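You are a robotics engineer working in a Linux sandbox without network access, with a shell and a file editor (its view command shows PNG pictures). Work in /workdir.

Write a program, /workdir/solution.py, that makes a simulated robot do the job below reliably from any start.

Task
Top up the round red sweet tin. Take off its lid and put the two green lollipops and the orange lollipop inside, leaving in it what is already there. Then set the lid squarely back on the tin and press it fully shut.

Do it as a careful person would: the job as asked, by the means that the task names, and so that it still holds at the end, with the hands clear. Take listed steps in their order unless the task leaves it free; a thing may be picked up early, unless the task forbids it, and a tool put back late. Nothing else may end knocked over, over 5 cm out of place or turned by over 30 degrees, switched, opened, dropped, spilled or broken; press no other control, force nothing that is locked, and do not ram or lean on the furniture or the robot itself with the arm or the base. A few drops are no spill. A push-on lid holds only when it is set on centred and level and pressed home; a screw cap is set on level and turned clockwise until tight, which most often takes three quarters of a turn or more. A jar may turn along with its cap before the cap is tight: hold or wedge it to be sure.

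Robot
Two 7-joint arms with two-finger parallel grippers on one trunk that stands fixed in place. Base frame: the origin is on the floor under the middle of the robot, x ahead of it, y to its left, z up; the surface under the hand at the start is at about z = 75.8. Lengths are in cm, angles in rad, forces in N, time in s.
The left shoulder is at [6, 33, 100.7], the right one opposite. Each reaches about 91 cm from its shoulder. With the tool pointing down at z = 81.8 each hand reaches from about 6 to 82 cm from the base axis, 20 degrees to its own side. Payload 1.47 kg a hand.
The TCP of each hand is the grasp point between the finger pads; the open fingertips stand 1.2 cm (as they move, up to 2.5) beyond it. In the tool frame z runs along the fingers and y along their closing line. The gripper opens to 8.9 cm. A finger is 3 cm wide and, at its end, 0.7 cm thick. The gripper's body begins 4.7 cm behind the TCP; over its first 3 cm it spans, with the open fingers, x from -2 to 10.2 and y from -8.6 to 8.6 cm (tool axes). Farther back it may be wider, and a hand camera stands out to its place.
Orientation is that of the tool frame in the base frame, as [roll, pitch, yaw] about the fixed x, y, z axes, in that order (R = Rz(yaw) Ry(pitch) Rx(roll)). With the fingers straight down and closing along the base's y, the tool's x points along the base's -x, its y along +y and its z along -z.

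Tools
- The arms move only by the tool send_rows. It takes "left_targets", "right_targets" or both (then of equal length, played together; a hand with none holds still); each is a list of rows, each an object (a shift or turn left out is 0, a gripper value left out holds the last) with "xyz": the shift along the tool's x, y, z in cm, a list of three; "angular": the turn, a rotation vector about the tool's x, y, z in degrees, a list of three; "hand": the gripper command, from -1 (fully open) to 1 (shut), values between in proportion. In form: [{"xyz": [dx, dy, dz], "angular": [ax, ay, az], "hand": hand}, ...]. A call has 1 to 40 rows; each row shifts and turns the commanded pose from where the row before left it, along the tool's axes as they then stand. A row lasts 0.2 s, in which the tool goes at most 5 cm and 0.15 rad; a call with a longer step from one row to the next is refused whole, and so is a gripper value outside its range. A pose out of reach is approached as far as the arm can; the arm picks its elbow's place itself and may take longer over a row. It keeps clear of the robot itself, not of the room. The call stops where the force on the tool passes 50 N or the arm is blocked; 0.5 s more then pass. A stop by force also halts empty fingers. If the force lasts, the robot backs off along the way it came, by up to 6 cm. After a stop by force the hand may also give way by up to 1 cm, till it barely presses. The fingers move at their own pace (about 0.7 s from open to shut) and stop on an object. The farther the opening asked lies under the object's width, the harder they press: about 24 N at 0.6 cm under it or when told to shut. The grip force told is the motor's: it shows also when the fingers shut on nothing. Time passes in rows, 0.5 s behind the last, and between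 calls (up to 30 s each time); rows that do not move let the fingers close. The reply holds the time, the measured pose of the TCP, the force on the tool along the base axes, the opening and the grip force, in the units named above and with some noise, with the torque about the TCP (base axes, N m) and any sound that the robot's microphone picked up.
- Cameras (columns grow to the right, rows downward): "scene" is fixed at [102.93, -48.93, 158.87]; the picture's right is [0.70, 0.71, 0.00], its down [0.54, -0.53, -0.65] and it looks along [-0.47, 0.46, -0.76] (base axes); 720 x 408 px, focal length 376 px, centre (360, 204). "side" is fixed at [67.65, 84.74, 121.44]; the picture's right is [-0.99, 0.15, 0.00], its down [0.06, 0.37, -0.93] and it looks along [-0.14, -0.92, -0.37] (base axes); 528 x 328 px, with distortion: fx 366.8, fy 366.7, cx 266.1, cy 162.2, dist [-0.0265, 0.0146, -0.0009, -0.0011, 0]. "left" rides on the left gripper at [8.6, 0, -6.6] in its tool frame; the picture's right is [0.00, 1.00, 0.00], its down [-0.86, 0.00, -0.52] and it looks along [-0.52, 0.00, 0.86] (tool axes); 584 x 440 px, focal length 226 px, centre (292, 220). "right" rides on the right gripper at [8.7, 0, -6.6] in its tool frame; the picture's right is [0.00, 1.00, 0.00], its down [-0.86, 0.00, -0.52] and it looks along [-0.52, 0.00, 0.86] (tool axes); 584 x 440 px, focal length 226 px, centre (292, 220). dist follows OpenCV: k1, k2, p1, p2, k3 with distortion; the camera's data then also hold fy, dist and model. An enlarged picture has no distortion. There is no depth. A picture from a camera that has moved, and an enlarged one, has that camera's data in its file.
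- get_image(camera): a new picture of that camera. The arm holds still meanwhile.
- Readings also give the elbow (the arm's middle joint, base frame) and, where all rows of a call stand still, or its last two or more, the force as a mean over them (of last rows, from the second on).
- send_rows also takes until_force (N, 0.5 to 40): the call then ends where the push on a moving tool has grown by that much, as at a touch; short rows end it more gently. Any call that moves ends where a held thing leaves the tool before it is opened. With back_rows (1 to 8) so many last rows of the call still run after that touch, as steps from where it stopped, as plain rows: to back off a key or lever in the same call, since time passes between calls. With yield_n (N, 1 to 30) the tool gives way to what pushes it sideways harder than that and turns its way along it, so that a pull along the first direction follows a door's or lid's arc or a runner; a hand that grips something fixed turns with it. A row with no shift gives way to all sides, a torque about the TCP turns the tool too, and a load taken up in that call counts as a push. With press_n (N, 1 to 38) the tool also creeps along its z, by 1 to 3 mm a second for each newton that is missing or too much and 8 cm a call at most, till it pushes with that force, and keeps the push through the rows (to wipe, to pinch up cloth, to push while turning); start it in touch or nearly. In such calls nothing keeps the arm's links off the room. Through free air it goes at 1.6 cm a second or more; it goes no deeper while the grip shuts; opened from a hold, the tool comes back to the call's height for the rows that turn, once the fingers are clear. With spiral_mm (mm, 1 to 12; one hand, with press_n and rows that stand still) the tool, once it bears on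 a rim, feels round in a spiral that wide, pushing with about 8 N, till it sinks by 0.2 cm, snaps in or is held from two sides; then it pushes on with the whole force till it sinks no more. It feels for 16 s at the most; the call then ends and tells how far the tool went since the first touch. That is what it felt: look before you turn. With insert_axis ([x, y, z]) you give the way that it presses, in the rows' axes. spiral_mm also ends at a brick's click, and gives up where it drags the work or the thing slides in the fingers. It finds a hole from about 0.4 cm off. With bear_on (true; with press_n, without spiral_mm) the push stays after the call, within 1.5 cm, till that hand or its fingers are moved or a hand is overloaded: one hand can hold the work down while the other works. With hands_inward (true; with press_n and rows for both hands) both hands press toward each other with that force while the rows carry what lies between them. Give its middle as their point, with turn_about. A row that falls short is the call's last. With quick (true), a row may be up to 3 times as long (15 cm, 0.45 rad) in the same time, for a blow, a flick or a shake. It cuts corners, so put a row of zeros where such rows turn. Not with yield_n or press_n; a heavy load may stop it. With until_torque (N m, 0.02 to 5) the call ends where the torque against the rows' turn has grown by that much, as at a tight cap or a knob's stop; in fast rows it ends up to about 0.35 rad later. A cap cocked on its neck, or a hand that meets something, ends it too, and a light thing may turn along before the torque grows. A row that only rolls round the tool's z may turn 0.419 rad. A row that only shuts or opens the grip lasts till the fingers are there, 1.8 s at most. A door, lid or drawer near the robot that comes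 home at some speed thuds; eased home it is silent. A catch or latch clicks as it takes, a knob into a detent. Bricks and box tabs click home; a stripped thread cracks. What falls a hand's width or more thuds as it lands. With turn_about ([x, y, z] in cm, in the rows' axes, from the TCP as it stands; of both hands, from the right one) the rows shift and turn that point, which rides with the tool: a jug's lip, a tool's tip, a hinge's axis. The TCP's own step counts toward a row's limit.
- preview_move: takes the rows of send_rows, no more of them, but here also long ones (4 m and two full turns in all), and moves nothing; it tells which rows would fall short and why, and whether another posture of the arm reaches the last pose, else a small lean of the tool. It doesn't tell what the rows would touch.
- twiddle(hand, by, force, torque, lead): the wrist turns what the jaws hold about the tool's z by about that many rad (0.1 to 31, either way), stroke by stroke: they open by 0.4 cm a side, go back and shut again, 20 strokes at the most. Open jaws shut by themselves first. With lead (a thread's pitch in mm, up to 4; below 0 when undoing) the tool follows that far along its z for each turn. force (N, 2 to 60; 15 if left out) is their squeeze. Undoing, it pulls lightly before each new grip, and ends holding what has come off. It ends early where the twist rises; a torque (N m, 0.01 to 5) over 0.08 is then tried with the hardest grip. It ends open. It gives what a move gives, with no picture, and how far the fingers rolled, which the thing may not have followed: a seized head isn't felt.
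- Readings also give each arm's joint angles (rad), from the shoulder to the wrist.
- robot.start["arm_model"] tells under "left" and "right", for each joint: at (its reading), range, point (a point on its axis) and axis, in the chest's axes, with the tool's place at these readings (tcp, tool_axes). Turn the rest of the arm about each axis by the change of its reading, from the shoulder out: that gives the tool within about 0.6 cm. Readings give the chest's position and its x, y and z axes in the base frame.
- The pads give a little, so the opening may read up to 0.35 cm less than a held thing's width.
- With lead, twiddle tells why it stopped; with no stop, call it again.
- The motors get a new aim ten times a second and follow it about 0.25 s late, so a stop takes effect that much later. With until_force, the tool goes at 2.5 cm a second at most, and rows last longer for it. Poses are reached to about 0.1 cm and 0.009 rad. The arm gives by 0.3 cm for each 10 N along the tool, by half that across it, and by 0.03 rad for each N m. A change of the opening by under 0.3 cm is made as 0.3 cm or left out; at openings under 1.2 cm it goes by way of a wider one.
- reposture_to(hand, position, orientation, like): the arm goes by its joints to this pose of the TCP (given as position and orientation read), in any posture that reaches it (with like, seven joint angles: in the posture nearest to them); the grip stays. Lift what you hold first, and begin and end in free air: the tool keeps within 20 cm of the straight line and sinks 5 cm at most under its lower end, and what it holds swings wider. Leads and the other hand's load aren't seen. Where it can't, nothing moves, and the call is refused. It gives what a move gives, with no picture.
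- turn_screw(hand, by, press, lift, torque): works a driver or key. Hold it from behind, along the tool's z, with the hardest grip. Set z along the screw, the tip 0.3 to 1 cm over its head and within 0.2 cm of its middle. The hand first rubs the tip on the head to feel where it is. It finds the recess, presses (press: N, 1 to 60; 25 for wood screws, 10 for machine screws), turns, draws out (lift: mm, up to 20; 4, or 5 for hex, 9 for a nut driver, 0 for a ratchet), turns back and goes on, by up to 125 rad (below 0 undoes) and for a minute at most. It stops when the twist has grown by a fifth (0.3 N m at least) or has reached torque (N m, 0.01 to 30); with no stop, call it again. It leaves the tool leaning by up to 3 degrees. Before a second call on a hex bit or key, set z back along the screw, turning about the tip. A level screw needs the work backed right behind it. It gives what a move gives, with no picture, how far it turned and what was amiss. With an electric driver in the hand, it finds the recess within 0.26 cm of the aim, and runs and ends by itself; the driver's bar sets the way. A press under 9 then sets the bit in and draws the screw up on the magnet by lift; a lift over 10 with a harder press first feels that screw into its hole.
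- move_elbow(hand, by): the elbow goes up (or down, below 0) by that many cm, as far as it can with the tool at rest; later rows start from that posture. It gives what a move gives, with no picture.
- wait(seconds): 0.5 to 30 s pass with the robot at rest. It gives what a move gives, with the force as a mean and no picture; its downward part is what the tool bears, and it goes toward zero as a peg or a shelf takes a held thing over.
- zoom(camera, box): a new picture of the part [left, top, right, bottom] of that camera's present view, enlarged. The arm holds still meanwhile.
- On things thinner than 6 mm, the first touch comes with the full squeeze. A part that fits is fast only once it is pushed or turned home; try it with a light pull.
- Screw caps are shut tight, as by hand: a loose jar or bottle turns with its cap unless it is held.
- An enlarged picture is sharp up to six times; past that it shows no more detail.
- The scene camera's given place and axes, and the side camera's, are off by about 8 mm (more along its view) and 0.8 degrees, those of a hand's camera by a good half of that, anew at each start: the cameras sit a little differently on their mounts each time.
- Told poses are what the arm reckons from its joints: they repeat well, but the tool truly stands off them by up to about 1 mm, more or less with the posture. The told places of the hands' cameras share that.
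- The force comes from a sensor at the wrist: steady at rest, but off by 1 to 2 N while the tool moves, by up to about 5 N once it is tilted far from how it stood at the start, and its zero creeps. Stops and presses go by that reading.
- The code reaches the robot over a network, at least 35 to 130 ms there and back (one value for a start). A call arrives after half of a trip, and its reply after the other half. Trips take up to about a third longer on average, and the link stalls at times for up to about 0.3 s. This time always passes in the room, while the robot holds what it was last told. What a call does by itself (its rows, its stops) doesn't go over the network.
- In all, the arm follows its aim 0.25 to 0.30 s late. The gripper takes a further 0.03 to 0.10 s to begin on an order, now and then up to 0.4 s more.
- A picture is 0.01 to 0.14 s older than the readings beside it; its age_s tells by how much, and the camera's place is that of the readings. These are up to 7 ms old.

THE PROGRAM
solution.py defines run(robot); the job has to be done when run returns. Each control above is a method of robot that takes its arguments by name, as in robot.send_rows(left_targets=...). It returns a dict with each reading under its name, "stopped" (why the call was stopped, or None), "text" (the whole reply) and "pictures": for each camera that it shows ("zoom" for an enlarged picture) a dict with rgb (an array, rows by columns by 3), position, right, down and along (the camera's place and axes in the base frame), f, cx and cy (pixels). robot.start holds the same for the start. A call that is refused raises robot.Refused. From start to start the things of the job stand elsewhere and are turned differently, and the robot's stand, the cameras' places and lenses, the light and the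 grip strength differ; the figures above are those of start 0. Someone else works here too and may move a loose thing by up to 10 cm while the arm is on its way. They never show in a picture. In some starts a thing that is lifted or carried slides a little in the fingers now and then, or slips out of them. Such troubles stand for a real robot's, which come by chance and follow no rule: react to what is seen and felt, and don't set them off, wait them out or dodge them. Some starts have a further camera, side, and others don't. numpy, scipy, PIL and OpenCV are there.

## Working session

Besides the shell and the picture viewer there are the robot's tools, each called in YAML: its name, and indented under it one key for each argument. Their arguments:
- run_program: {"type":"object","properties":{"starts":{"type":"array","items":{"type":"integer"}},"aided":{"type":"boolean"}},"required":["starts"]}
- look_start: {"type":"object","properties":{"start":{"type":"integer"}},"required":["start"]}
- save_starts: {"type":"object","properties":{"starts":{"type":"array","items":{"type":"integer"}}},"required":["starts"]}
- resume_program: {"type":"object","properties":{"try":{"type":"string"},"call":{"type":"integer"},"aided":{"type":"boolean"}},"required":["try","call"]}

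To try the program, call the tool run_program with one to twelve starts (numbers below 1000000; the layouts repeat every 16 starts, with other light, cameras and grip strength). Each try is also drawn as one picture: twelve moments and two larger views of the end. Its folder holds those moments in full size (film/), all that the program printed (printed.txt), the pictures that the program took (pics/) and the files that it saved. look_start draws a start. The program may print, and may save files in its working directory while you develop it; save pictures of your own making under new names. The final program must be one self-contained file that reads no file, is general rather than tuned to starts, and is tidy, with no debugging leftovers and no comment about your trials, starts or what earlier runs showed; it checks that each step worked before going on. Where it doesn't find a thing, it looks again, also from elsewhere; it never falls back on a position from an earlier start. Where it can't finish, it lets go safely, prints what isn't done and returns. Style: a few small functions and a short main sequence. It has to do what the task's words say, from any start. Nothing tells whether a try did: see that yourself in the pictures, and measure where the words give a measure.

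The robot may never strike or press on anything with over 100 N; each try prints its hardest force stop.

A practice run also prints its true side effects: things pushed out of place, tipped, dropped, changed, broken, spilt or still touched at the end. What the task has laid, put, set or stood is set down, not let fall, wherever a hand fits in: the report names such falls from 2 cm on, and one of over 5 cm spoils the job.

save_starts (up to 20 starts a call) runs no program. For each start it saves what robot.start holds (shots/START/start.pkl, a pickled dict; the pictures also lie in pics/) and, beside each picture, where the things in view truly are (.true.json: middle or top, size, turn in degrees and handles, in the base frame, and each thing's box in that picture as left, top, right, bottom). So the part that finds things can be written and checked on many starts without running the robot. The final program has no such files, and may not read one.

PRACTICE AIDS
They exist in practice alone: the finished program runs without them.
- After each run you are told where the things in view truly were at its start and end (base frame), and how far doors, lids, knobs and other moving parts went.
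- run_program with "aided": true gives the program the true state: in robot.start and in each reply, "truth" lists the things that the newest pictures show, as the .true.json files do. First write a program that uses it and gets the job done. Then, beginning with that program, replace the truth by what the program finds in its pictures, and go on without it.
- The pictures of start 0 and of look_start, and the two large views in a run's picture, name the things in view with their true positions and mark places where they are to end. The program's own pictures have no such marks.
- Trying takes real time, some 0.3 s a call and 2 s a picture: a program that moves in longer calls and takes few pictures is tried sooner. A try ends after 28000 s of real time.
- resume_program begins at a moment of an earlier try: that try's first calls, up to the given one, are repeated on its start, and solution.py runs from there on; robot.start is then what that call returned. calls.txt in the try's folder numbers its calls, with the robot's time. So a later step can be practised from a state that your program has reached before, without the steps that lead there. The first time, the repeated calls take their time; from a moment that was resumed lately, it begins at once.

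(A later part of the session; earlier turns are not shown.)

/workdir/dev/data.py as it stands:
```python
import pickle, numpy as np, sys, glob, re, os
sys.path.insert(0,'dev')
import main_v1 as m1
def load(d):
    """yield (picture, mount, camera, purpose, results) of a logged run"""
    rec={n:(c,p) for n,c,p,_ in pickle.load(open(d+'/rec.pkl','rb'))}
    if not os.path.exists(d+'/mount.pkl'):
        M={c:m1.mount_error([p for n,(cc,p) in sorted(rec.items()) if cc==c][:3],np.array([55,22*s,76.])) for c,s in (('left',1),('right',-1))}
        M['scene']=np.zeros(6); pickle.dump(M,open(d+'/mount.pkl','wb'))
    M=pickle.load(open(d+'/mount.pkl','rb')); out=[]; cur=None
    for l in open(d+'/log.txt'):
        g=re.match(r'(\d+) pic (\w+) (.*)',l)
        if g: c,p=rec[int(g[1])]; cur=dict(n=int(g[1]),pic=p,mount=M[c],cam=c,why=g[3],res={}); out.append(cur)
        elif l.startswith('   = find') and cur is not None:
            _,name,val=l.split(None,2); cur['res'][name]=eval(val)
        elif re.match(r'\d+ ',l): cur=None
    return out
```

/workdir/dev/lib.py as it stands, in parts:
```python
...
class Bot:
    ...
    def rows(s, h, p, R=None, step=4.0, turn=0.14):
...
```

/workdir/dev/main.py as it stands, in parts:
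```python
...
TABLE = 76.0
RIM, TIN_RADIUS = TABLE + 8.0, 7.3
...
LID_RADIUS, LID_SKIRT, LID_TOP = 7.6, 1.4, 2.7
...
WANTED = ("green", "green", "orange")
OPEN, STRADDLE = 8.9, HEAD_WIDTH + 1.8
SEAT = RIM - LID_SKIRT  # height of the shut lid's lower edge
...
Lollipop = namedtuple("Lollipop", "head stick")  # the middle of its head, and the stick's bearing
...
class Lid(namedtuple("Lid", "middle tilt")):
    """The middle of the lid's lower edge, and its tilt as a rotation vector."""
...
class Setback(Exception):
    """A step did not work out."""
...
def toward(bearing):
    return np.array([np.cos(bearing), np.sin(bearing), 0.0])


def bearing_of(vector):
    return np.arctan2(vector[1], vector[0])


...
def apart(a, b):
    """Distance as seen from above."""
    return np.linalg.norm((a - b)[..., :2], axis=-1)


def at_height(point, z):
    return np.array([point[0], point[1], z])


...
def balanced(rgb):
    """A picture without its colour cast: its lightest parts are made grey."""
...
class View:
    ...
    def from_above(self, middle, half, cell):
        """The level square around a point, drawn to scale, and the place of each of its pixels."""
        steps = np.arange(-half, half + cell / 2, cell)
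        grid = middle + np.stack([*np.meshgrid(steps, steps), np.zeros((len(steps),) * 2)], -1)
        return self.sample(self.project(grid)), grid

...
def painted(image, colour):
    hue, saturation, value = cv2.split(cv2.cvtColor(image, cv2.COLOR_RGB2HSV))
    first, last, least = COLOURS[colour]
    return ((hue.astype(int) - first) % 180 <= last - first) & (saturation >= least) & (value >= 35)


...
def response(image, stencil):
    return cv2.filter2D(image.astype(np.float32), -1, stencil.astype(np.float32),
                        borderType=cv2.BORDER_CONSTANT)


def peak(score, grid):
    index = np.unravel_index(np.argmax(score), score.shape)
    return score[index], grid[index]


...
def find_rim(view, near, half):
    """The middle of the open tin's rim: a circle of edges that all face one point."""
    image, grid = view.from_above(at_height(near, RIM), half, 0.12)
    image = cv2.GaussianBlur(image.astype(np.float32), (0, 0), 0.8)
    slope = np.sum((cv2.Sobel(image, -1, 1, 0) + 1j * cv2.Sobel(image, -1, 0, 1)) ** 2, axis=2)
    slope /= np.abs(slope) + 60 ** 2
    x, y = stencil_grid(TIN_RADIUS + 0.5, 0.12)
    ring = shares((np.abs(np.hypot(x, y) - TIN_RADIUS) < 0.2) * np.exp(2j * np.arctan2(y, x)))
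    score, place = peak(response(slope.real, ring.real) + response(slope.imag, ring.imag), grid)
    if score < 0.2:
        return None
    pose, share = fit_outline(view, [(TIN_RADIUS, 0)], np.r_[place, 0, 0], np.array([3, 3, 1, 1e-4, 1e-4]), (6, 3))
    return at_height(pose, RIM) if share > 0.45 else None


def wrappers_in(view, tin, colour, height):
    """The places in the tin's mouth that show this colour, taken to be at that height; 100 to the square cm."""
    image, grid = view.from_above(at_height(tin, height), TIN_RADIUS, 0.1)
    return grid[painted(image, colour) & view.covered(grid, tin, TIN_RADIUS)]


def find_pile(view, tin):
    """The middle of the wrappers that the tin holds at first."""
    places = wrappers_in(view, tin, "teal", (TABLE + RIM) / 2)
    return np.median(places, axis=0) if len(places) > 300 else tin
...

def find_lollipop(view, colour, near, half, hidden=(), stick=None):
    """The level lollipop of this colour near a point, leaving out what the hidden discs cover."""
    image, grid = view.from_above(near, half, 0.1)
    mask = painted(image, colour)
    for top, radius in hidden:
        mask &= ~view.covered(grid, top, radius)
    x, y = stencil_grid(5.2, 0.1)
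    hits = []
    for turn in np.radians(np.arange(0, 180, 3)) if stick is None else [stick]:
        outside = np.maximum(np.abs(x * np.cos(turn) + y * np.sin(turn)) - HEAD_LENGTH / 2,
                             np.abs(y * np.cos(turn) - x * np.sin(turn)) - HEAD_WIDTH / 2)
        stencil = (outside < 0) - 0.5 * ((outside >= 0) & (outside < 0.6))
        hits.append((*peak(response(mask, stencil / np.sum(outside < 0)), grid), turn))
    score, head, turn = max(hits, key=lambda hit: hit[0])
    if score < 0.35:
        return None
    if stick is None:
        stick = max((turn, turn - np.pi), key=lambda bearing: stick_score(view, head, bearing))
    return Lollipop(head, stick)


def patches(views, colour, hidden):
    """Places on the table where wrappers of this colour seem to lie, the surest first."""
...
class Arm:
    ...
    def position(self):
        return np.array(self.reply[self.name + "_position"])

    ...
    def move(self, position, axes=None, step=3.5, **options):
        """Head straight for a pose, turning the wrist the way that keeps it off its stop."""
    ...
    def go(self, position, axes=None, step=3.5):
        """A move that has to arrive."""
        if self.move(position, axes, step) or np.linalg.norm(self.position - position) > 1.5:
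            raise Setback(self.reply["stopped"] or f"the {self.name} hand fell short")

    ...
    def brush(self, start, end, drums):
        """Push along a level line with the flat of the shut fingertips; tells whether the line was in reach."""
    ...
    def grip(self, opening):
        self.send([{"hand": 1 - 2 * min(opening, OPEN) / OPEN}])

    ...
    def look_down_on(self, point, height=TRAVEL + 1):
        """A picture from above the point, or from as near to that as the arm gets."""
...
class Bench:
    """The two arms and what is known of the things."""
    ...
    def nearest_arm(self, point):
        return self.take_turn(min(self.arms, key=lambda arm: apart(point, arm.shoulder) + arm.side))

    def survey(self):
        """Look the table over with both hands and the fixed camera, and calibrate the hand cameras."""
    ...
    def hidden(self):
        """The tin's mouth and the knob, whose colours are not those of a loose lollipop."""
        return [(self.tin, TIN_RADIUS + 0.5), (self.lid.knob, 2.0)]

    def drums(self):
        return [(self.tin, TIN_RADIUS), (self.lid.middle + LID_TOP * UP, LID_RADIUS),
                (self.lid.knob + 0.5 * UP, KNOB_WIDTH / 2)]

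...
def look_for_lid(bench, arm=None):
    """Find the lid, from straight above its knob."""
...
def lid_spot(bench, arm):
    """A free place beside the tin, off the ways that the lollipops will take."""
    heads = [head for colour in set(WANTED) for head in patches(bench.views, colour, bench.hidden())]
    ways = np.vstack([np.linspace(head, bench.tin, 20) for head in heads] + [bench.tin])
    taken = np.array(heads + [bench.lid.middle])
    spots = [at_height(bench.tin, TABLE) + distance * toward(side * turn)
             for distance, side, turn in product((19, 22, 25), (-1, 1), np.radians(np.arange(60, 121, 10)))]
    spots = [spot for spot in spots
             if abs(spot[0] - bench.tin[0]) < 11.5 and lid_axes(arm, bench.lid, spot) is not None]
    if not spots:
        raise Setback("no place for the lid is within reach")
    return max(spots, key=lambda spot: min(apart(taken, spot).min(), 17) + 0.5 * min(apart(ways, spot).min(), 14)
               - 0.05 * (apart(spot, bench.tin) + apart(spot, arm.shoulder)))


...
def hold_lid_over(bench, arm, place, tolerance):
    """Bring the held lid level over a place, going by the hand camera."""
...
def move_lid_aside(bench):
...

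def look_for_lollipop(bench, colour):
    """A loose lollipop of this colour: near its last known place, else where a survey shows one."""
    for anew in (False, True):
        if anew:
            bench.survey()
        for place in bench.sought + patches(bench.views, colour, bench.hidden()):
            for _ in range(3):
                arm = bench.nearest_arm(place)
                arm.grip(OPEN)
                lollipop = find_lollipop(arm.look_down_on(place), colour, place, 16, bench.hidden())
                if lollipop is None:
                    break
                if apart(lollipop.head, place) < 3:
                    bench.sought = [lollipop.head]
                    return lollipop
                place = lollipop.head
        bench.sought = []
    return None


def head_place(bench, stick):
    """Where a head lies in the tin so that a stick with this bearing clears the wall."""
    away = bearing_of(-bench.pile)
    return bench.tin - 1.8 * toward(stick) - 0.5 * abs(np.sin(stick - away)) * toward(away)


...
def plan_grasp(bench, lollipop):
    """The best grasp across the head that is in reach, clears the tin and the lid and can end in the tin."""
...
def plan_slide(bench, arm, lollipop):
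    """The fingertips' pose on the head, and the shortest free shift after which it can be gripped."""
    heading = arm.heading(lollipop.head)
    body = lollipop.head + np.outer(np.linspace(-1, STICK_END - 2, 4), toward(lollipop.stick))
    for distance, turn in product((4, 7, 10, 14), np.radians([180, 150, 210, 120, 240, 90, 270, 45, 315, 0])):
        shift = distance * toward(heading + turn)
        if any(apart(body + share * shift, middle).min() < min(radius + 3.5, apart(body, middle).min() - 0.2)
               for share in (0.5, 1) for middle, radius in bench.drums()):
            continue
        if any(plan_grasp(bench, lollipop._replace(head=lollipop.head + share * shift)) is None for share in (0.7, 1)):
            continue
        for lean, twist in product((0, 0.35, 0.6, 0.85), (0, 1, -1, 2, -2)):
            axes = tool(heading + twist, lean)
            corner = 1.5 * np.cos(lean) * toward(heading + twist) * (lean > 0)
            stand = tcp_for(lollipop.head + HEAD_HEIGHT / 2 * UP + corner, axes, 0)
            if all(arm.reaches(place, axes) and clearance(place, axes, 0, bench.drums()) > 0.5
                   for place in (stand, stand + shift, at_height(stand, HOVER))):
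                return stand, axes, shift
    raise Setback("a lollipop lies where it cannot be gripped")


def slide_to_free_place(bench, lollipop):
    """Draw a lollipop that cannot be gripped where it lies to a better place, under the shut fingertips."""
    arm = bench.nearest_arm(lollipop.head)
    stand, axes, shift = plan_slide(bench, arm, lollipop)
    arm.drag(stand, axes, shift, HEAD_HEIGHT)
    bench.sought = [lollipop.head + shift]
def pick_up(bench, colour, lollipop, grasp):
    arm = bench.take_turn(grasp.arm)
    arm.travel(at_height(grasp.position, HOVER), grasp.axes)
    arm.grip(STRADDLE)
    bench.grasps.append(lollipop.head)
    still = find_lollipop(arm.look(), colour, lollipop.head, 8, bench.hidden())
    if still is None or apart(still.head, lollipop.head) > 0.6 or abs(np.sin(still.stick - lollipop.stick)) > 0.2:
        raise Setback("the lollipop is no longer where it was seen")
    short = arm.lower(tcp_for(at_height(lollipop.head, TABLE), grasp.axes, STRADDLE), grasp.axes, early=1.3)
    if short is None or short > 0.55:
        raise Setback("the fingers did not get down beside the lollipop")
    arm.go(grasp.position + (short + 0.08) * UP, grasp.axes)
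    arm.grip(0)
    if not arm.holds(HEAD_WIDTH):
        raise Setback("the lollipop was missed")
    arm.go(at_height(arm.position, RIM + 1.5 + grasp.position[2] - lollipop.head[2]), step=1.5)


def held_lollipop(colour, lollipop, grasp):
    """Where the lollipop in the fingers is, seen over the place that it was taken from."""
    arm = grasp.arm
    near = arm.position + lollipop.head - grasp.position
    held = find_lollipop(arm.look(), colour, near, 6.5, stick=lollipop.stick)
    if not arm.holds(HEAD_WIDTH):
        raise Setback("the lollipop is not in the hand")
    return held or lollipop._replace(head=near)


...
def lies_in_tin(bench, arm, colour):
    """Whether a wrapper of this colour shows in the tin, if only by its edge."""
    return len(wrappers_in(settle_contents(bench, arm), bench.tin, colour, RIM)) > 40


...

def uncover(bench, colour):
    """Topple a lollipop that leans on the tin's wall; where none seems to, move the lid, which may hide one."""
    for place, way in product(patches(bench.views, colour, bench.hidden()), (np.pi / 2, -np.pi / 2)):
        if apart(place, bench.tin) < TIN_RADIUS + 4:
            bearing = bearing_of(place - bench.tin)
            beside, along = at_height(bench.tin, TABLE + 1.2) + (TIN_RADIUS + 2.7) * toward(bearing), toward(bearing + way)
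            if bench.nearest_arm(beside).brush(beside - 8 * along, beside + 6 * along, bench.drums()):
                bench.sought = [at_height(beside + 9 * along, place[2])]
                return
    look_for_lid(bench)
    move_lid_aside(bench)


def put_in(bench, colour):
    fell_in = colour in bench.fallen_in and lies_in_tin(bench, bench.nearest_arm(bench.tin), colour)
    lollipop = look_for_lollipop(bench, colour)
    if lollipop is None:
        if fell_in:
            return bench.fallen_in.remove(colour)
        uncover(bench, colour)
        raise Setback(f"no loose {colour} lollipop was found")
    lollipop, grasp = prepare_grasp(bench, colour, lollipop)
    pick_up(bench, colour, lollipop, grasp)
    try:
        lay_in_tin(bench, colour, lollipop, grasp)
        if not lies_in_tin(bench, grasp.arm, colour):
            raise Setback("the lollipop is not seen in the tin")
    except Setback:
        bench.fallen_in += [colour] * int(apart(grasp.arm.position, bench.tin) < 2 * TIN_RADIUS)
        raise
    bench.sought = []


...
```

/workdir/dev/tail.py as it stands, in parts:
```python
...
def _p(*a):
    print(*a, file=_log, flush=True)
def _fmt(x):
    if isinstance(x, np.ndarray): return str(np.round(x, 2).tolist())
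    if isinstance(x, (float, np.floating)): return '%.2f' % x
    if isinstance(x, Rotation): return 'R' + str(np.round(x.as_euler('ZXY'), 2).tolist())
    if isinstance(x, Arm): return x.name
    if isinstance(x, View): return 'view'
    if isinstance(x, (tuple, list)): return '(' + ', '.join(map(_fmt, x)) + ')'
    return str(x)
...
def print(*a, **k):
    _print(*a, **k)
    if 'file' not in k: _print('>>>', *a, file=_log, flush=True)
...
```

View /workdir/dev/o.png

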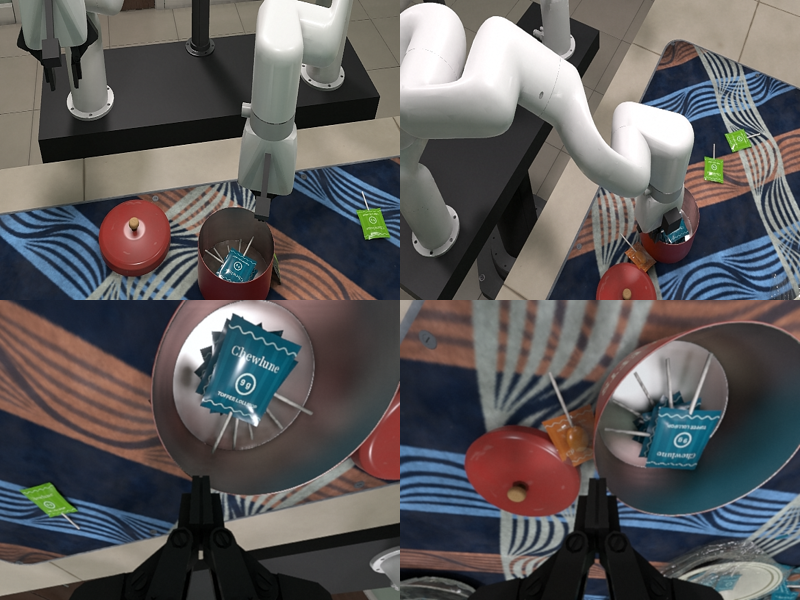

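```bash
cd /workdir; python - <<'E'
import glob,re,numpy as np,collections
c=collections.Counter(); rows=[]
for f in sorted(glob.glob('runs/0*/log.txt')):
    if f<'runs/015': continue
    L=open(f).read().split('\n'); rim=None; held=None; seq=''
    for l in L:
        if l.startswith('   = find_rim ['): rim=eval(l.split(None,2)[2])
        if l.startswith('   = held_lid'):
            try: held=eval(l.split(None,2)[2])
            except: pass
        g=re.match(r'\d+ seat_lid<close_tin (\w) (\[.*?\]) Fz (\S+) w (\S+) (.*)',l)
        if g:
            z=eval(g[2])[2]; t='TOUCH' in g[5]; seq+=('x' if t and z>88.85 else 't' if t else 'o')
    c[seq]+=1
    if 'x' in seq: rows.append((f,seq))
print(c); print(rows)
E
sed -n '/^15[89] /,/^17[0-1] /p' runs/028_start14654/log.txt | head -0; grep -E '^16[0-9] |^198 ' runs/028_start14654/calls.txt | head -3; ls runs/028_start14654
```

```text
Counter({'o': 74, '': 7, 'xxxo': 3, 'xo': 3, 't': 2, 'xoo': 1, 'xxxxxxxxxxxxxxxxo': 1, 'txxxxxxxxtxxxxxtxxtxxxxxxx': 1, 'xxxxxxxxxo': 1, 'xxxxxxxxxxxxo': 1, 'xxxtxxxxxtxxxxxxxxxxxtxxtxxxxx': 1, 'xt': 1})
[('runs/021_start350/log.txt', 'xoo'), ('runs/024_start42895/log.txt', 'xxxxxxxxxxxxxxxxo'), ('runs/024_start43210/log.txt', 'txxxxxxxxtxxxxxtxxtxxxxxxx'), ('runs/024_start43527/log.txt', 'xxxxxxxxxo'), ('runs/024_start43855/log.txt', 'xxxo'), ('runs/024_start44169/log.txt', 'xxxxxxxxxxxxo'), ('runs/024_start44170/log.txt', 'xxxtxxxxxtxxxxxxxxxxxtxxtxxxxx'), ('runs/025_start44169/log.txt', 'xxxo'), ('runs/025_start44170/log.txt', 'xo'), ('runs/026_start41290/log.txt', 'xt'), ('runs/028_start14654/log.txt', 'xxxo'), ('runs/028_start44645/log.txt', 'xo'), ('runs/028_start44808/log.txt', 'xo')]
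160 255.9 s get_image
161 258.4 s send_rows
162 258.4 s get_image
calls.txt
film
film.png
log.txt
pics
printed.txt
rec.pkl
solution.py
```

```bash
cd /workdir; cp dev/main.py dev/main_v5.py; python - <<'E'
s=open('dev/main.py').read()
def rep(a,b):
    global s
    assert s.count(a)==1,(a,s.count(a)); s=s.replace(a,b)
def cut(a,b,new):
    global s
    i=s.index(a); j=s.index(b,i); s=s[:i]+new+s[j:]
rep('''def find_lollipop(view, colour, near, half, hidden=(), stick=None):
    """The level lollipop of this colour near a point, leaving out what the hidden discs cover."""
    image, grid = view.from_above(near, half, 0.1)
    mask = painted(image, colour)
''','''def find_lollipop(view, colour, near, within, hidden=(), stick=None):
    """The level lollipop of this colour within so far of a point, leaving out what the hidden discs cover."""
    image, grid = view.from_above(near, within + 4.5, 0.1)
    mask, close = painted(image, colour), apart(grid, near) < within
''')
rep("peak(response(mask, stencil / np.sum(outside < 0)), grid)","peak(response(mask, stencil / np.sum(outside < 0)) * close, grid)")
rep("lollipop.head, 8, bench.hidden())","lollipop.head, 3, bench.hidden())")
rep("colour, near, 6.5, stick","colour, near, 2, stick")
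cut('def look_for_lollipop','def head_place','''def topple(bench, place):
    """Brush along the tin's wall, so that a lollipop that leans on it lies down; gives where it may then lie."""
    bearing = bearing_of(place - bench.tin)
    beside = at_height(bench.tin, TABLE + 1.2) + (TIN_RADIUS + 2.7) * toward(bearing)
    for along in (toward(bearing + np.pi / 2), toward(bearing - np.pi / 2)):
        if bench.nearest_arm(beside).brush(beside - 8 * along, beside + 6 * along, bench.drums()):
            return at_height(beside + 8 * along, place[2])
    return place


def lollipop_places(bench, colour):
    """Where to look: where one was last seen, where a new survey shows one, and at last against the tin's wall."""
    yield from bench.sought + patches(bench.views, colour, bench.hidden())
    bench.survey()
    places = patches(bench.views, colour, bench.hidden())
    yield from places
    yield from (topple(bench, place) for place in places if apart(place, bench.tin) < TIN_RADIUS + 4)


def look_for_lollipop(bench, colour):
    """A loose lollipop of this colour, seen from straight above; None if there is none."""
    for place in lollipop_places(bench, colour):
        for within in (14, 4, 4):
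            arm = bench.nearest_arm(place)
            arm.grip(OPEN)
            lollipop = find_lollipop(arm.look_down_on(place), colour, place, within, bench.hidden())
            if lollipop is None:
                break
            if apart(lollipop.head, place) < 3:
                bench.sought = [lollipop.head]
                return lollipop
            place = lollipop.head
    bench.sought = []
    return None


''')
rep('''    raise Setback("a lollipop lies where it cannot be gripped")


def slide_to_free_place(bench, lollipop):
    """Draw a lollipop that cannot be gripped where it lies to a better place, under the shut fingertips."""
    arm = bench.nearest_arm(lollipop.head)
    stand, axes, shift = plan_slide(bench, arm, lollipop)
''','''    return None


def slide_to_free_place(bench, lollipop):
    """Draw a lollipop that cannot be gripped where it lies to a better place, under the shut fingertips."""
    arm = bench.nearest_arm(lollipop.head)
    plan = plan_slide(bench, arm, lollipop)
    if plan is None:
        if apart(lollipop.head, bench.lid.middle) < 3 * LID_RADIUS:
            look_for_lid(bench)
            move_lid_aside(bench)
        raise Setback("a lollipop lies where it cannot be gripped")
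    stand, axes, shift = plan
''')
cut('def uncover','    lollipop, grasp = prepare_grasp','''def put_in(bench, colour):
    if colour in bench.fallen_in and not lies_in_tin(bench, bench.nearest_arm(bench.tin), colour):
        bench.fallen_in.remove(colour)
    lollipop = look_for_lollipop(bench, colour)
    if lollipop is None:
        if colour in bench.fallen_in:
            return bench.fallen_in.remove(colour)
        look_for_lid(bench)
        move_lid_aside(bench)
        raise Setback(f"no loose {colour} lollipop was found")
''')
rep("    heads = [head for colour in set(WANTED) for head in patches(bench.views, colour, bench.hidden())]",
    "    heads = bench.sought + [head for colour in set(WANTED) for head in patches(bench.views, colour, bench.hidden())]")
open('dev/main.py','w').write(s)
E
cat > dev/t5.py <<'E'
import sys; sys.path.insert(0,'dev')
import main as m, numpy as np, types, itertools
from multiprocessing import Pool
def case(a):
    tin,b,rel=a
    B=m.Bench(types.SimpleNamespace(start={})); B.tin=np.array([*tin,m.RIM]); B.pile=np.array([1.6,0.1,-4.])
    side=-np.sign(np.sin(b)) or 1
    B.lid=m.Lid(np.array([tin[0]-5,tin[1]+19*side,76.]),np.zeros(3))
    gap={90:2.8,270:2.8,45:4.2,315:4.2,0:3.2,135:4.3,225:4.3,180:7.5}[rel]
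    head=m.at_height(B.tin,76.4)+(7.3+gap)*m.toward(b); L=m.Lollipop(head,b+np.radians(rel))
    if m.plan_grasp(B,L) is not None: return 'G'
    arm=min(B.arms,key=lambda arm:m.apart(head,arm.shoulder)+arm.side)
    return 's' if m.plan_slide(B,arm,L) else '.'
if __name__=='__main__':
  with Pool(8) as P:
    for tin in ((53,-10),(63,0),(68,5)):
        print(tin)
        for rel in (0,45,90,135,180,270):
            print('%4d'%rel,''.join(P.map(case,[(tin,b,rel) for b in np.radians(np.arange(0,360,15))])))
E
nproc; time python dev/t5.py
```

```text
2
(53, -10)
   0 GGGGGGGGGGGGGGGGGGGGGGGG
  45 ssssssssssssssssssssssss
  90 .ss..ssssssssssssssssss.
 135 ssssssssssssssssssssssss
 180 GGGGGGGGGGGGGGGGGGGGGGGG
 270 sss..ssssssssssssssssss.
(63, 0)
   0 ..sGGGGGGGGGGGGGGGGGGGs.
  45 .sssssssssssssssssssssss
  90 ...sssssssssssssssssss..
 135 .sssssssssssssssssssssss
 180 sGGGGGGGGGGGGGGGGGGGGGGG
 270 ...sssssssssssssssssss..
(68, 5)
   0 ...sGGGGGGGGGGGGGGGGsss.
  45 ..sssssssssssssssssssss.
  90 ...sssssssssssssssssss..
 135 ..ssssssssssssssssssss..
 180 sssGGGGGGGGGGGGGGGGGsss.
 270 ...sssssssssssssssssss..
real	0m13.502s
user	0m25.621s
sys	0m0.123s
```

```bash
cd /workdir; cat > dev/exp.py <<'E'

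# ---- development: how far off the lid may be and still slip over the rim
_seat = seat_lid
def seat_lid(bench, arm):
    if _kind == 5 and not _done[0]:
        _done[0] = 1
        hold_lid_over(bench, arm, bench.tin, 0.1)
        start = arm.position + at_height(bench.tin - bench.lid.middle, 0); seat = arm.position[2] - bench.lid.middle[2] + SEAT
        _p('EXP tin', _fmt(bench.tin), 'start', _fmt(start))
        for r, k in [(0, 0)] + [(r, k) for r in (0.15, 0.3) for k in range(6)]:
            aim = start + r * toward(k * np.pi / 3)
            arm.go(at_height(aim, seat + 2.2), step=1.0)
            t0 = np.array(arm.reply[arm.name + '_wrist_torque'])
            arm.move(at_height(aim, seat + 0.45), step=0.15, until_force=3)
            t = np.array(arm.reply[arm.name + '_wrist_torque']) - t0
            _p('EXP r %.2f dir %3d  got %s  above seat %.2f %s torque %s Fz %.1f' % (r, k * 60, _fmt((arm.position - start)[:2]), arm.position[2] - seat,
               'HIT' if arm.position[2] > seat + 0.75 else 'ok ', _fmt(t), -arm.load))
            arm.go(at_height(arm.position, seat + 2.2), step=1.0)
        arm.go(start, step=1.0)
    return _seat(bench, arm)
E
cat dev/main.py dev/tail.py dev/inj.py dev/exp.py > solution.py; python -c "import ast;ast.parse(open('solution.py').read())"
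```

```text
(no output)
```

run_program:
  starts: [14973,14654,50014,50003,50005,50010]

```text
start 14973: the program ran to its end; ended at 378 s after 210 calls; force stops 0; side effects: none; picture: runs/029_start14973/film.png
truly, at the start (base frame, cm): sweet tin middle [63.0, -5.0, 80.0], turned -90.0 degrees; lollipop middle [75.5, 29.3, 76.4], turned 42.0 degrees; lollipop middle [80.4, 15.4, 76.4], turned 108.0 degrees; lollipop middle [48.5, -38.6, 76.4], turned 45.0 degrees; lid middle [63.0, -5.0, 84.8], turned -90.0 degrees
truly, at the end (base frame, cm): sweet tin middle [63.1, -5.0, 80.0], turned -90.0 degrees; lollipop middle [62.8, -5.1, 81.6], turned -173.0 degrees; tin top [63.1, -5.0, 76.4], turned -90.0 degrees; lollipop middle [62.9, -5.3, 80.8], turned -173.0 degrees; lollipop middle [62.9, -4.9, 82.4], turned -172.0 degrees; lid middle [63.1, -5.0, 84.8], turned -91.0 degrees; lollipop gift pack middle [47.2, -75.8, 90.0], turned -5.0 degrees
Setback: injected: the held thing left the tool
Setback: stopped in row 6 (left hand): the held thing left the tool; the commanded pose is now the measured one
Done: the lollipops are in and the lid is shut.

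start 14654: the program ran to its end; ended at 290 s after 169 calls; force stops 0; side effects: none; picture: runs/029_start14654/film.png
truly, at the start (base frame, cm): sweet tin middle [58.0, -5.0, 80.0], turned -90.0 degrees; lollipop middle [43.4, 12.9, 76.4], turned 118.0 degrees; lollipop middle [50.2, 27.6, 76.4], turned 175.0 degrees; lollipop middle [65.4, -42.7, 76.4], turned -115.0 degrees; lid middle [58.0, -5.0, 84.8], turned -90.0 degrees
truly, at the end (base frame, cm): sweet tin middle [58.1, -5.0, 80.0], turned -90.0 degrees; lollipop middle [58.0, -5.2, 80.8], turned -176.0 degrees; lollipop middle [57.5, -4.7, 81.6], turned -176.0 degrees; lollipop middle [57.8, -4.9, 82.4], turned -177.0 degrees; lid middle [58.1, -5.0, 84.8], turned -89.0 degrees; lollipop middle [58.2, -3.7, 80.0], turned 140.0 degrees; lollipop middle [58.3, -6.5, 79.2], turned -135.0 degrees; lollipop middle [57.8, -4.3, 78.4], turned 160.0 degrees; lollipop middle [57.9, -5.9, 77.6], turned -155.0 degrees; lollipop gift pack middle [42.2, -75.8, 90.0], turned -5.0 degrees; lollipop middle [57.7, -5.0, 76.8], turned -180.0 degrees
Setback: injected: the held thing left the tool
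Done: the lollipops are in and the lid is shut.

start 50014: the program ran to its end; ended at 340 s after 212 calls; force stops 0; side effects: none; picture: runs/029_start50014/film.png
truly, at the start (base frame, cm): sweet tin middle [58.0, -5.0, 80.0], turned -90.0 degrees; lollipop middle [43.4, 12.9, 76.4], turned 118.0 degrees; lollipop middle [50.2, 27.6, 76.4], turned 175.0 degrees; lollipop middle [65.4, -42.7, 76.4], turned -115.0 degrees; lid middle [58.0, -5.0, 84.8], turned -90.0 degrees
truly, at the end (base frame, cm): sweet tin middle [57.9, -5.2, 80.0], turned -90.0 degrees; lollipop middle [57.5, -5.2, 80.8], turned -176.0 degrees; lollipop middle [57.7, -5.0, 81.6], turned -177.0 degrees; lollipop middle [57.5, -5.1, 82.4], turned -177.0 degrees; lid middle [57.9, -5.2, 84.8], turned -91.0 degrees; lollipop middle [58.0, -3.9, 80.0], turned 140.0 degrees; lollipop middle [58.2, -6.7, 79.2], turned -135.0 degrees; lollipop middle [57.7, -4.5, 78.4], turned 160.0 degrees; lollipop middle [57.7, -6.1, 77.6], turned -155.0 degrees; lollipop gift pack middle [42.2, -75.8, 90.0], turned -5.0 degrees
Setback: the lid did not slip over the rim
Done: the lollipops are in and the lid is shut.

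start 50003: the program ran to its end; ended at 319 s after 184 calls; force stops 0; side effects: none; picture: runs/029_start50003/film.png
truly, at the start (base frame, cm): sweet tin middle [68.0, 5.0, 80.0], turned -90.0 degrees; lollipop middle [50.8, 42.4, 76.4], turned -64.0 degrees; lollipop middle [77.0, 26.5, 76.4], turned -90.0 degrees; lollipop middle [61.9, -19.6, 76.4], turned 147.0 degrees; lid middle [68.0, 5.0, 84.8], turned -90.0 degrees
truly, at the end (base frame, cm): sweet tin middle [68.0, 5.1, 80.0], turned -90.0 degrees; lollipop middle [67.8, 5.4, 81.6], turned -162.0 degrees; lollipop middle [67.9, 5.2, 80.8], turned -162.0 degrees; lollipop middle [67.5, 5.6, 82.4], turned -176.0 degrees; lollipop gift pack middle [52.2, -65.8, 90.0], turned -5.0 degrees; lollipop gift pack middle [52.2, -65.5, 86.0], turned -180.0 degrees; lollipop gift pack middle [52.2, -65.1, 82.0], turned -10.0 degrees; lollipop gift pack middle [52.2, -65.0, 78.0], turned 180.0 degrees; lid middle [68.0, 5.1, 84.8], turned -91.0 degrees
Done: the lollipops are in and the lid is shut.

start 50005: the program ran to its end; ended at 371 s after 221 calls; force stops 0; side effects: none; picture: runs/029_start50005/film.png
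truly, at the start (base frame, cm): sweet tin middle [58.0, 0.0, 80.0], turned -90.0 degrees; lollipop middle [45.8, 6.7, 76.4], turned -85.0 degrees; lollipop middle [68.8, 21.7, 76.4], turned -93.0 degrees; lollipop middle [63.5, -32.7, 76.4], turned -20.0 degrees; lid middle [58.0, 0.0, 84.8], turned -90.0 degrees
truly, at the end (base frame, cm): sweet tin middle [58.1, -0.1, 80.0], turned -90.0 degrees; lollipop middle [57.6, 0.2, 81.6], turned -176.0 degrees; lollipop middle [58.1, 0.1, 80.8], turned -177.0 degrees; lollipop middle [58.1, 0.0, 82.4], turned 169.0 degrees; lollipop gift pack middle [42.2, -70.8, 90.0], turned -5.0 degrees; lollipop gift pack middle [42.2, -70.5, 86.0], turned -180.0 degrees; lollipop gift pack middle [69.2, -66.0, 98.0], turned 10.0 degrees; lollipop gift pack middle [42.2, -70.1, 82.0], turned -10.0 degrees; lid middle [58.1, -0.1, 84.8], turned -92.0 degrees; lollipop gift pack middle [69.2, -66.5, 94.0], turned 178.0 degrees
Setback: the lollipop was missed
Setback: stopped in row 5 (right hand): the held thing left the tool; the commanded pose is now the measured one
Setback: stopped in row 7 (right hand): the held thing left the tool; the commanded pose is now the measured one
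Done: the lollipops are in and the lid is shut.

start 50010: the program ran to its end; ended at 336 s after 198 calls; force stops 0; side effects: none; picture: runs/029_start50010/film.png
truly, at the start (base frame, cm): sweet tin middle [63.0, -5.0, 80.0], turned -90.0 degrees; lollipop middle [63.9, 11.8, 76.4], turned 30.0 degrees; lollipop middle [79.4, 23.7, 76.4], turned -166.0 degrees; lollipop middle [49.1, -4.7, 76.4], turned -62.0 degrees; lid middle [63.0, -5.0, 84.8], turned -90.0 degrees
truly, at the end (base frame, cm): sweet tin middle [63.1, -5.1, 80.0], turned -90.0 degrees; lollipop middle [63.1, -5.0, 80.8], turned -176.0 degrees; lollipop middle [62.7, -5.2, 81.6], turned -179.0 degrees; lollipop middle [62.9, -5.0, 82.4], turned 169.0 degrees; lid middle [63.1, -5.1, 84.8], turned -90.0 degrees; lollipop gift pack middle [47.2, -75.8, 90.0], turned -5.0 degrees
Setback: the lollipop was missed
Done: the lollipops are in and the lid is shut.
```

```bash
cd /workdir; for d in runs/029_start5*; do echo == $d; grep -E 'EXP|seat_lid<close_tin.*(TOUCH|w 2.0)' $d/log.txt | grep -E 'EXP' | cut -c5-120; done; grep -c 'brush<topple' runs/029_*/log.txt runs/028_*/log.txt | grep -v ':0'; grep -c 'brush<uncover' runs/028_*/log.txt | grep -v ':0'
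```

```text
== runs/029_start50003
tin [67.98, 5.3, 84.0] start [67.99, 5.17, 91.39]
r 0.00 dir   0  got [-0.03, -0.02]  above seat 0.43 ok  torque [-0.02, 0.02, 0.0] Fz -1.0
r 0.15 dir   0  got [0.24, 0.02]  above seat 1.35 HIT torque [0.02, 0.03, 0.0] Fz -1.3
r 0.15 dir  60  got [0.08, 0.09]  above seat 0.51 ok  torque [-0.1, 0.05, 0.0] Fz -0.6
r 0.15 dir 120  got [-0.03, 0.15]  above seat 0.37 ok  torque [-0.01, 0.0, 0.01] Fz -1.1
r 0.15 dir 180  got [-0.22, 0.07]  above seat 0.56 ok  torque [0.02, 0.02, 0.01] Fz -1.0
r 0.15 dir 240  got [-0.07, -0.08]  above seat 0.42 ok  torque [0.03, -0.02, 0.0] Fz -0.6
r 0.15 dir 300  got [0.06, -0.11]  above seat 0.41 ok  torque [0.04, 0.03, -0.01] Fz -0.5
r 0.30 dir   0  got [0.34, 0.06]  above seat 1.00 HIT torque [-0.05, 0.0, 0.01] Fz -1.2
r 0.30 dir  60  got [0.17, 0.26]  above seat 0.96 HIT torque [-0.1, 0.01, 0.01] Fz -0.3
r 0.30 dir 120  got [-0.13, 0.23]  above seat 0.53 ok  torque [0.01, -0.03, 0.01] Fz -1.2
r 0.30 dir 180  got [-0.31, 0.0]  above seat 1.60 HIT torque [-0.02, 0.0, 0.0] Fz -1.0
r 0.30 dir 240  got [-0.13, -0.27]  above seat 1.60 HIT torque [0.03, -0.04, -0.01] Fz -0.1
r 0.30 dir 300  got [0.13, -0.25]  above seat 1.47 HIT torque [0.01, 0.06, 0.0] Fz -0.6
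== runs/029_start50005
tin [58.09, 0.02, 84.0] start [58.26, 0.03, 91.25]
r 0.00 dir   0  got [0.02, 0.06]  above seat 0.49 ok  torque [-0.01, -0.03, -0.03] Fz -0.2
r 0.15 dir   0  got [0.09, -0.0]  above seat 0.53 ok  torque [0.01, 0.03, 0.0] Fz 0.2
r 0.15 dir  60  got [0.05, 0.08]  above seat 0.55 ok  torque [-0.06, 0.0, -0.01] Fz -0.3
r 0.15 dir 120  got [-0.08, 0.08]  above seat 0.49 ok  torque [0.02, -0.01, 0.01] Fz -1.3
r 0.15 dir 180  got [-0.18, 0.02]  above seat 0.47 ok  torque [-0.03, 0.0, 0.0] Fz -1.2
r 0.15 dir 240  got [-0.07, -0.07]  above seat 0.48 ok  torque [0.01, 0.02, -0.01] Fz -1.5
r 0.15 dir 300  got [0.03, -0.13]  above seat 0.52 ok  torque [0.09, 0.09, 0.02] Fz -0.4
r 0.30 dir   0  got [0.27, 0.09]  above seat 0.81 HIT torque [-0.01, 0.06, 0.01] Fz -0.9
r 0.30 dir  60  got [0.09, 0.32]  above seat 1.17 HIT torque [-0.12, 0.02, -0.01] Fz 0.6
r 0.30 dir 120  got [-0.22, 0.33]  above seat 1.07 HIT torque [-0.02, -0.02, 0.01] Fz -1.1
r 0.30 dir 180  got [-0.25, 0.03]  above seat 0.47 ok  torque [0.03, 0.0, 0.01] Fz -1.1
r 0.30 dir 240  got [-0.15, -0.25]  above seat 0.38 ok  torque [0.04, 0.0, -0.01] Fz -1.3
r 0.30 dir 300  got [0.15, -0.28]  above seat 1.20 HIT torque [0.03, 0.04, 0.01] Fz 0.0
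== runs/029_start50010
tin [63.05, -5.06, 84.0] start [63.15, -4.99, 91.27]
r 0.00 dir   0  got [-0.01, -0.09]  above seat 0.59 ok  torque [0.07, 0.03, -0.01] Fz -0.7
r 0.15 dir   0  got [0.12, -0.02]  above seat 0.50 ok  torque [0.0, 0.0, 0.01] Fz -0.9
r 0.15 dir  60  got [0.09, 0.05]  above seat 0.46 ok  torque [-0.07, -0.05, -0.01] Fz 0.1
r 0.15 dir 120  got [-0.05, 0.09]  above seat 0.47 ok  torque [0.01, 0.03, 0.01] Fz -0.8
r 0.15 dir 180  got [-0.1, 0.04]  above seat 0.52 ok  torque [-0.08, -0.07, 0.05] Fz -0.4
r 0.15 dir 240  got [-0.08, -0.13]  above seat 0.49 ok  torque [0.05, 0.02, 0.0] Fz -1.1
r 0.15 dir 300  got [0.08, -0.05]  above seat 0.45 ok  torque [0.1, 0.09, -0.02] Fz 1.0
r 0.30 dir   0  got [0.29, -0.02]  above seat 0.61 ok  torque [0.06, 0.01, 0.02] Fz 0.1
r 0.30 dir  60  got [0.17, 0.29]  above seat 1.33 HIT torque [-0.01, 0.02, 0.01] Fz -1.1
r 0.30 dir 120  got [-0.11, 0.26]  above seat 1.15 HIT torque [0.03, 0.02, 0.01] Fz -1.2
r 0.30 dir 180  got [-0.26, 0.03]  above seat 0.50 ok  torque [0.03, -0.12, 0.01] Fz -0.4
r 0.30 dir 240  got [-0.05, -0.25]  above seat 1.52 HIT torque [0.01, 0.01, 0.0] Fz -1.2
r 0.30 dir 300  got [0.18, -0.29]  above seat 1.35 HIT torque [0.16, 0.02, 0.01] Fz 0.5
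== runs/029_start50014
tin [58.03, -4.97, 84.0] start [58.13, -4.91, 91.27]
r 0.00 dir   0  got [0.03, -0.02]  above seat 2.01 HIT torque [0.08, 0.0, 0.0] Fz 0.2
r 0.15 dir   0  got [0.14, -0.05]  above seat 2.02 HIT torque [0.05, 0.0, 0.0] Fz -0.2
r 0.15 dir  60  got [0.05, 0.06]  above seat 0.59 ok  torque [0.16, 0.0, 0.02] Fz 1.4
r 0.15 dir 120  got [0.0, 0.12]  above seat 0.56 ok  torque [0.09, -0.02, 0.01] Fz 0.7
r 0.15 dir 180  got [-0.08, -0.01]  above seat 0.56 ok  torque [0.02, 0.02, 0.02] Fz 0.5
r 0.15 dir 240  got [-0.04, -0.14]  above seat 1.95 HIT torque [-0.05, -0.03, 0.01] Fz -1.0
r 0.15 dir 300  got [-0.01, -0.02]  above seat 0.58 ok  torque [0.06, -0.05, 0.0] Fz 0.0
r 0.30 dir   0  got [0.32, -0.03]  above seat 1.72 HIT torque [0.02, -0.04, 0.0] Fz -1.1
r 0.30 dir  60  got [0.21, 0.24]  above seat 1.15 HIT torque [-0.13, -0.02, 0.02] Fz -0.2
r 0.30 dir 120  got [-0.2, 0.39]  above seat 1.06 HIT torque [-0.07, -0.02, 0.0] Fz 0.2
r 0.30 dir 180  got [-0.22, 0.0]  above seat 0.56 ok  torque [0.11, -0.02, 0.01] Fz 0.4
r 0.30 dir 240  got [-0.07, -0.23]  above seat 2.02 HIT torque [0.13, 0.05, 0.0] Fz 0.7
r 0.30 dir 300  got [0.19, -0.17]  above seat 1.99 HIT torque [0.11, 0.0, 0.0] Fz 0.3
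```

```bash
cd /workdir; grep -B12 -m1 'EXP tin' runs/029_start50014/log.txt | cut -c1-150; grep -A400 'EXP r 0.30 dir 300' runs/029_start50014/log.txt | grep -v -E 'grip<|rise<' | cut -c1-150 | head -52; grep -B8 -A3 'seat_lid<close' runs/029_start14654/log.txt | cut -c1-150
```

```text
111 pic right lift_lid<close_tin
112 lower<lift_lid r [46.99, -24.09, 82.85] Fz 0.1 w 4.48  
113 lower<lift_lid r [47.04, -24.06, 80.99] Fz 0.2 w 4.48 TOUCH 
114 _g<lift_lid r [47.04, -24.09, 81.29] Fz 0.0 w 4.48  
115 grip<lift_lid r [46.93, -24.04, 81.3] Fz -0.2 w 2.07  
116 _g<lift_lid r [46.98, -24.08, 83.79] Fz -1.5 w 2.07  
117 _g<lift_lid r [46.99, -24.01, 91.3] Fz -1.7 w 2.07  
118 pic right hold_lid_over<seat_lid
   = held_lid (0.89, ([46.92, -24.06, 86.01], [-0.01, -0.01, 0.0]))
119 _g<hold_lid_over r [58.16, -4.91, 91.27] Fz -1.1 w 2.07  
120 pic right hold_lid_over<seat_lid
   = held_lid (0.84, ([58.07, -4.97, 85.96], [-0.01, -0.02, 0.0]))
EXP tin [58.03, -4.97, 84.0] start [58.13, -4.91, 91.27]
EXP r 0.30 dir 300  got [0.19, -0.17]  above seat 1.99 HIT torque [0.11, 0.0, 0.0] Fz 0.3
159 _g<seat_lid r [58.3, -5.1, 90.13] Fz -1.0 w 2.07  
160 _g<seat_lid r [58.16, -4.9, 91.29] Fz -1.3 w 2.07  
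161 pic right hold_lid_over<seat_lid
   = held_lid (0.88, ([58.08, -5.17, 85.93], [-0.08, -0.01, 0.0]))
162 _g<hold_lid_over r [58.1, -5.13, 91.3] Fz -1.2 w 2.07  
163 pic right hold_lid_over<seat_lid
   = held_lid (0.84, ([58.01, -4.97, 85.96], [0.0, 0.0, 0.0]))
164 seat_lid<seat_lid r [58.16, -5.21, 89.36] Fz -1.0 w 2.07 TOUCH 
165 _g<seat_lid r [58.08, -5.05, 91.26] Fz -1.3 w 2.07  
166 pic right hold_lid_over<seat_lid
   = held_lid (0.84, ([57.92, -4.95, 85.92], [0.0, 0.0, 0.0]))
167 _g<hold_lid_over r [58.21, -5.07, 91.33] Fz -0.9 w 2.07  
168 pic right hold_lid_over<seat_lid
   = held_lid (0.91, ([58.06, -4.9, 86.0], [-0.0, 0.0, 0.0]))
169 seat_lid<seat_lid r [58.22, -5.07, 89.32] Fz 0.2 w 2.07 TOUCH 
170 _g<seat_lid r [58.2, -5.06, 91.34] Fz -1.3 w 2.07  
171 pic right hold_lid_over<seat_lid
   = held_lid (0.90, ([58.05, -4.89, 85.98], [-0.0, 0.01, 0.0]))
172 seat_lid<seat_lid r [58.21, -5.08, 89.31] Fz -0.3 w 2.07 TOUCH 
173 _g<seat_lid r [58.17, -5.03, 91.37] Fz -1.2 w 2.07  
174 pic right hold_lid_over<set_lid_down
   = held_lid (0.91, ([58.04, -4.91, 86.01], [-0.0, 0.01, 0.0]))
175 _g<hold_lid_over r [47.2, -24.11, 91.4] Fz -0.9 w 2.07  
176 pic right hold_lid_over<set_lid_down
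   = held_lid (0.86, ([47.12, -24.31, 85.99], [-0.08, -0.01, 0.0]))
177 lower<set_lid_down r [47.25, -24.15, 82.34] Fz -1.0 w 2.07  
178 lower<set_lid_down r [47.29, -24.15, 82.02] Fz 0.1 w 2.07 TOUCH 
179 let_go<set_lid_down r [47.3, -24.16, 82.02] Fz -1.2 w 2.07 TOUCH 
>>> Setback: the lid did not slip over the rim
183 _g<travel r [41.25, -25.64, 94.57] Fz -0.1 w 4.48  
184 pic right look_down_on<look_for_lid
   = find_resting_lid (0.87, ([47.34, -24.08, 75.86], [-0.0, 0.0, 0.0]))
185 _g<travel r [52.75, -7.81, 93.42] Fz -0.2 w 4.48  
186 pic right look_down_on<look_into_tin
   = find_rim [57.9, -5.17, 84.0]
   = find_overhangs ()
187 _g<travel r [41.46, -25.35, 94.44] Fz -0.4 w 4.48  
188 pic right look_down_on<look_for_lid
   = find_resting_lid (0.87, ([47.31, -24.06, 75.84], [-0.0, -0.0, 0.0]))
189 _g<travel r [47.29, -24.12, 91.55] Fz -0.1 w 4.48  
191 pic right lift_lid<close_tin
192 lower<lift_lid r [47.23, -24.11, 82.81] Fz 0.1 w 4.48  
193 lower<lift_lid r [47.27, -24.1, 81.01] Fz 0.1 w 4.48 TOUCH 
194 _g<lift_lid r [47.3, -24.01, 81.3] Fz -0.2 w 4.48  
196 _g<lift_lid r [47.3, -24.02, 83.84] Fz -1.3 w 2.13  
197 _g<lift_lid r [47.26, -24.03, 91.12] Fz -0.9 w 2.13  
198 pic right hold_lid_over<seat_lid
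   = held_lid (0.90, ([47.23, -24.06, 85.83], [-0.0, -0.01, 0.0]))
199 _g<hold_lid_over r [58.16, -5.16, 91.44] Fz -0.7 w 2.13  
200 pic right hold_lid_over<seat_lid
   = held_lid (0.88, ([58.06, -5.17, 86.11], [-0.01, -0.01, 0.0]))
```

```bash
cd /workdir; cat > dev/show5.py <<'E'
import sys; sys.path.insert(0,'dev')
from data import *; import main as m, cv2; from PIL import Image
d='runs/'+sys.argv[1]; R={r['n']:r for r in load(d)}; ims=[]
ref=None
for n in map(int,sys.argv[2:]):
    im=R[n]['pic']['rgb'][110:400,130:454].copy()
    red=m.painted(m.balanced(R[n]['pic']['rgb']),'red')[110:400,130:454].astype(np.uint8)
    if ref is None: ref=max(cv2.findContours(cv2.morphologyEx(red,cv2.MORPH_CLOSE,np.ones((5,5))),0,1)[0],key=len); ref=cv2.convexHull(ref)
    im=cv2.resize(im,None,fx=1.4,fy=1.4); cv2.polylines(im,[(ref*1.4).astype(np.int32)],True,(0,255,0),1)
    cv2.putText(im,str(n),(4,16),0,0.6,(255,255,0),2); ims.append(im)
while len(ims)%3: ims.append(ims[0]*0)
Image.fromarray(np.vstack([np.hstack(ims[i:i+3]) for i in range(0,len(ims),3)])).save('dev/o.png')
E
python dev/show5.py 029_start50014 118 120 161 163 174 176
```

```text
(no output)
```

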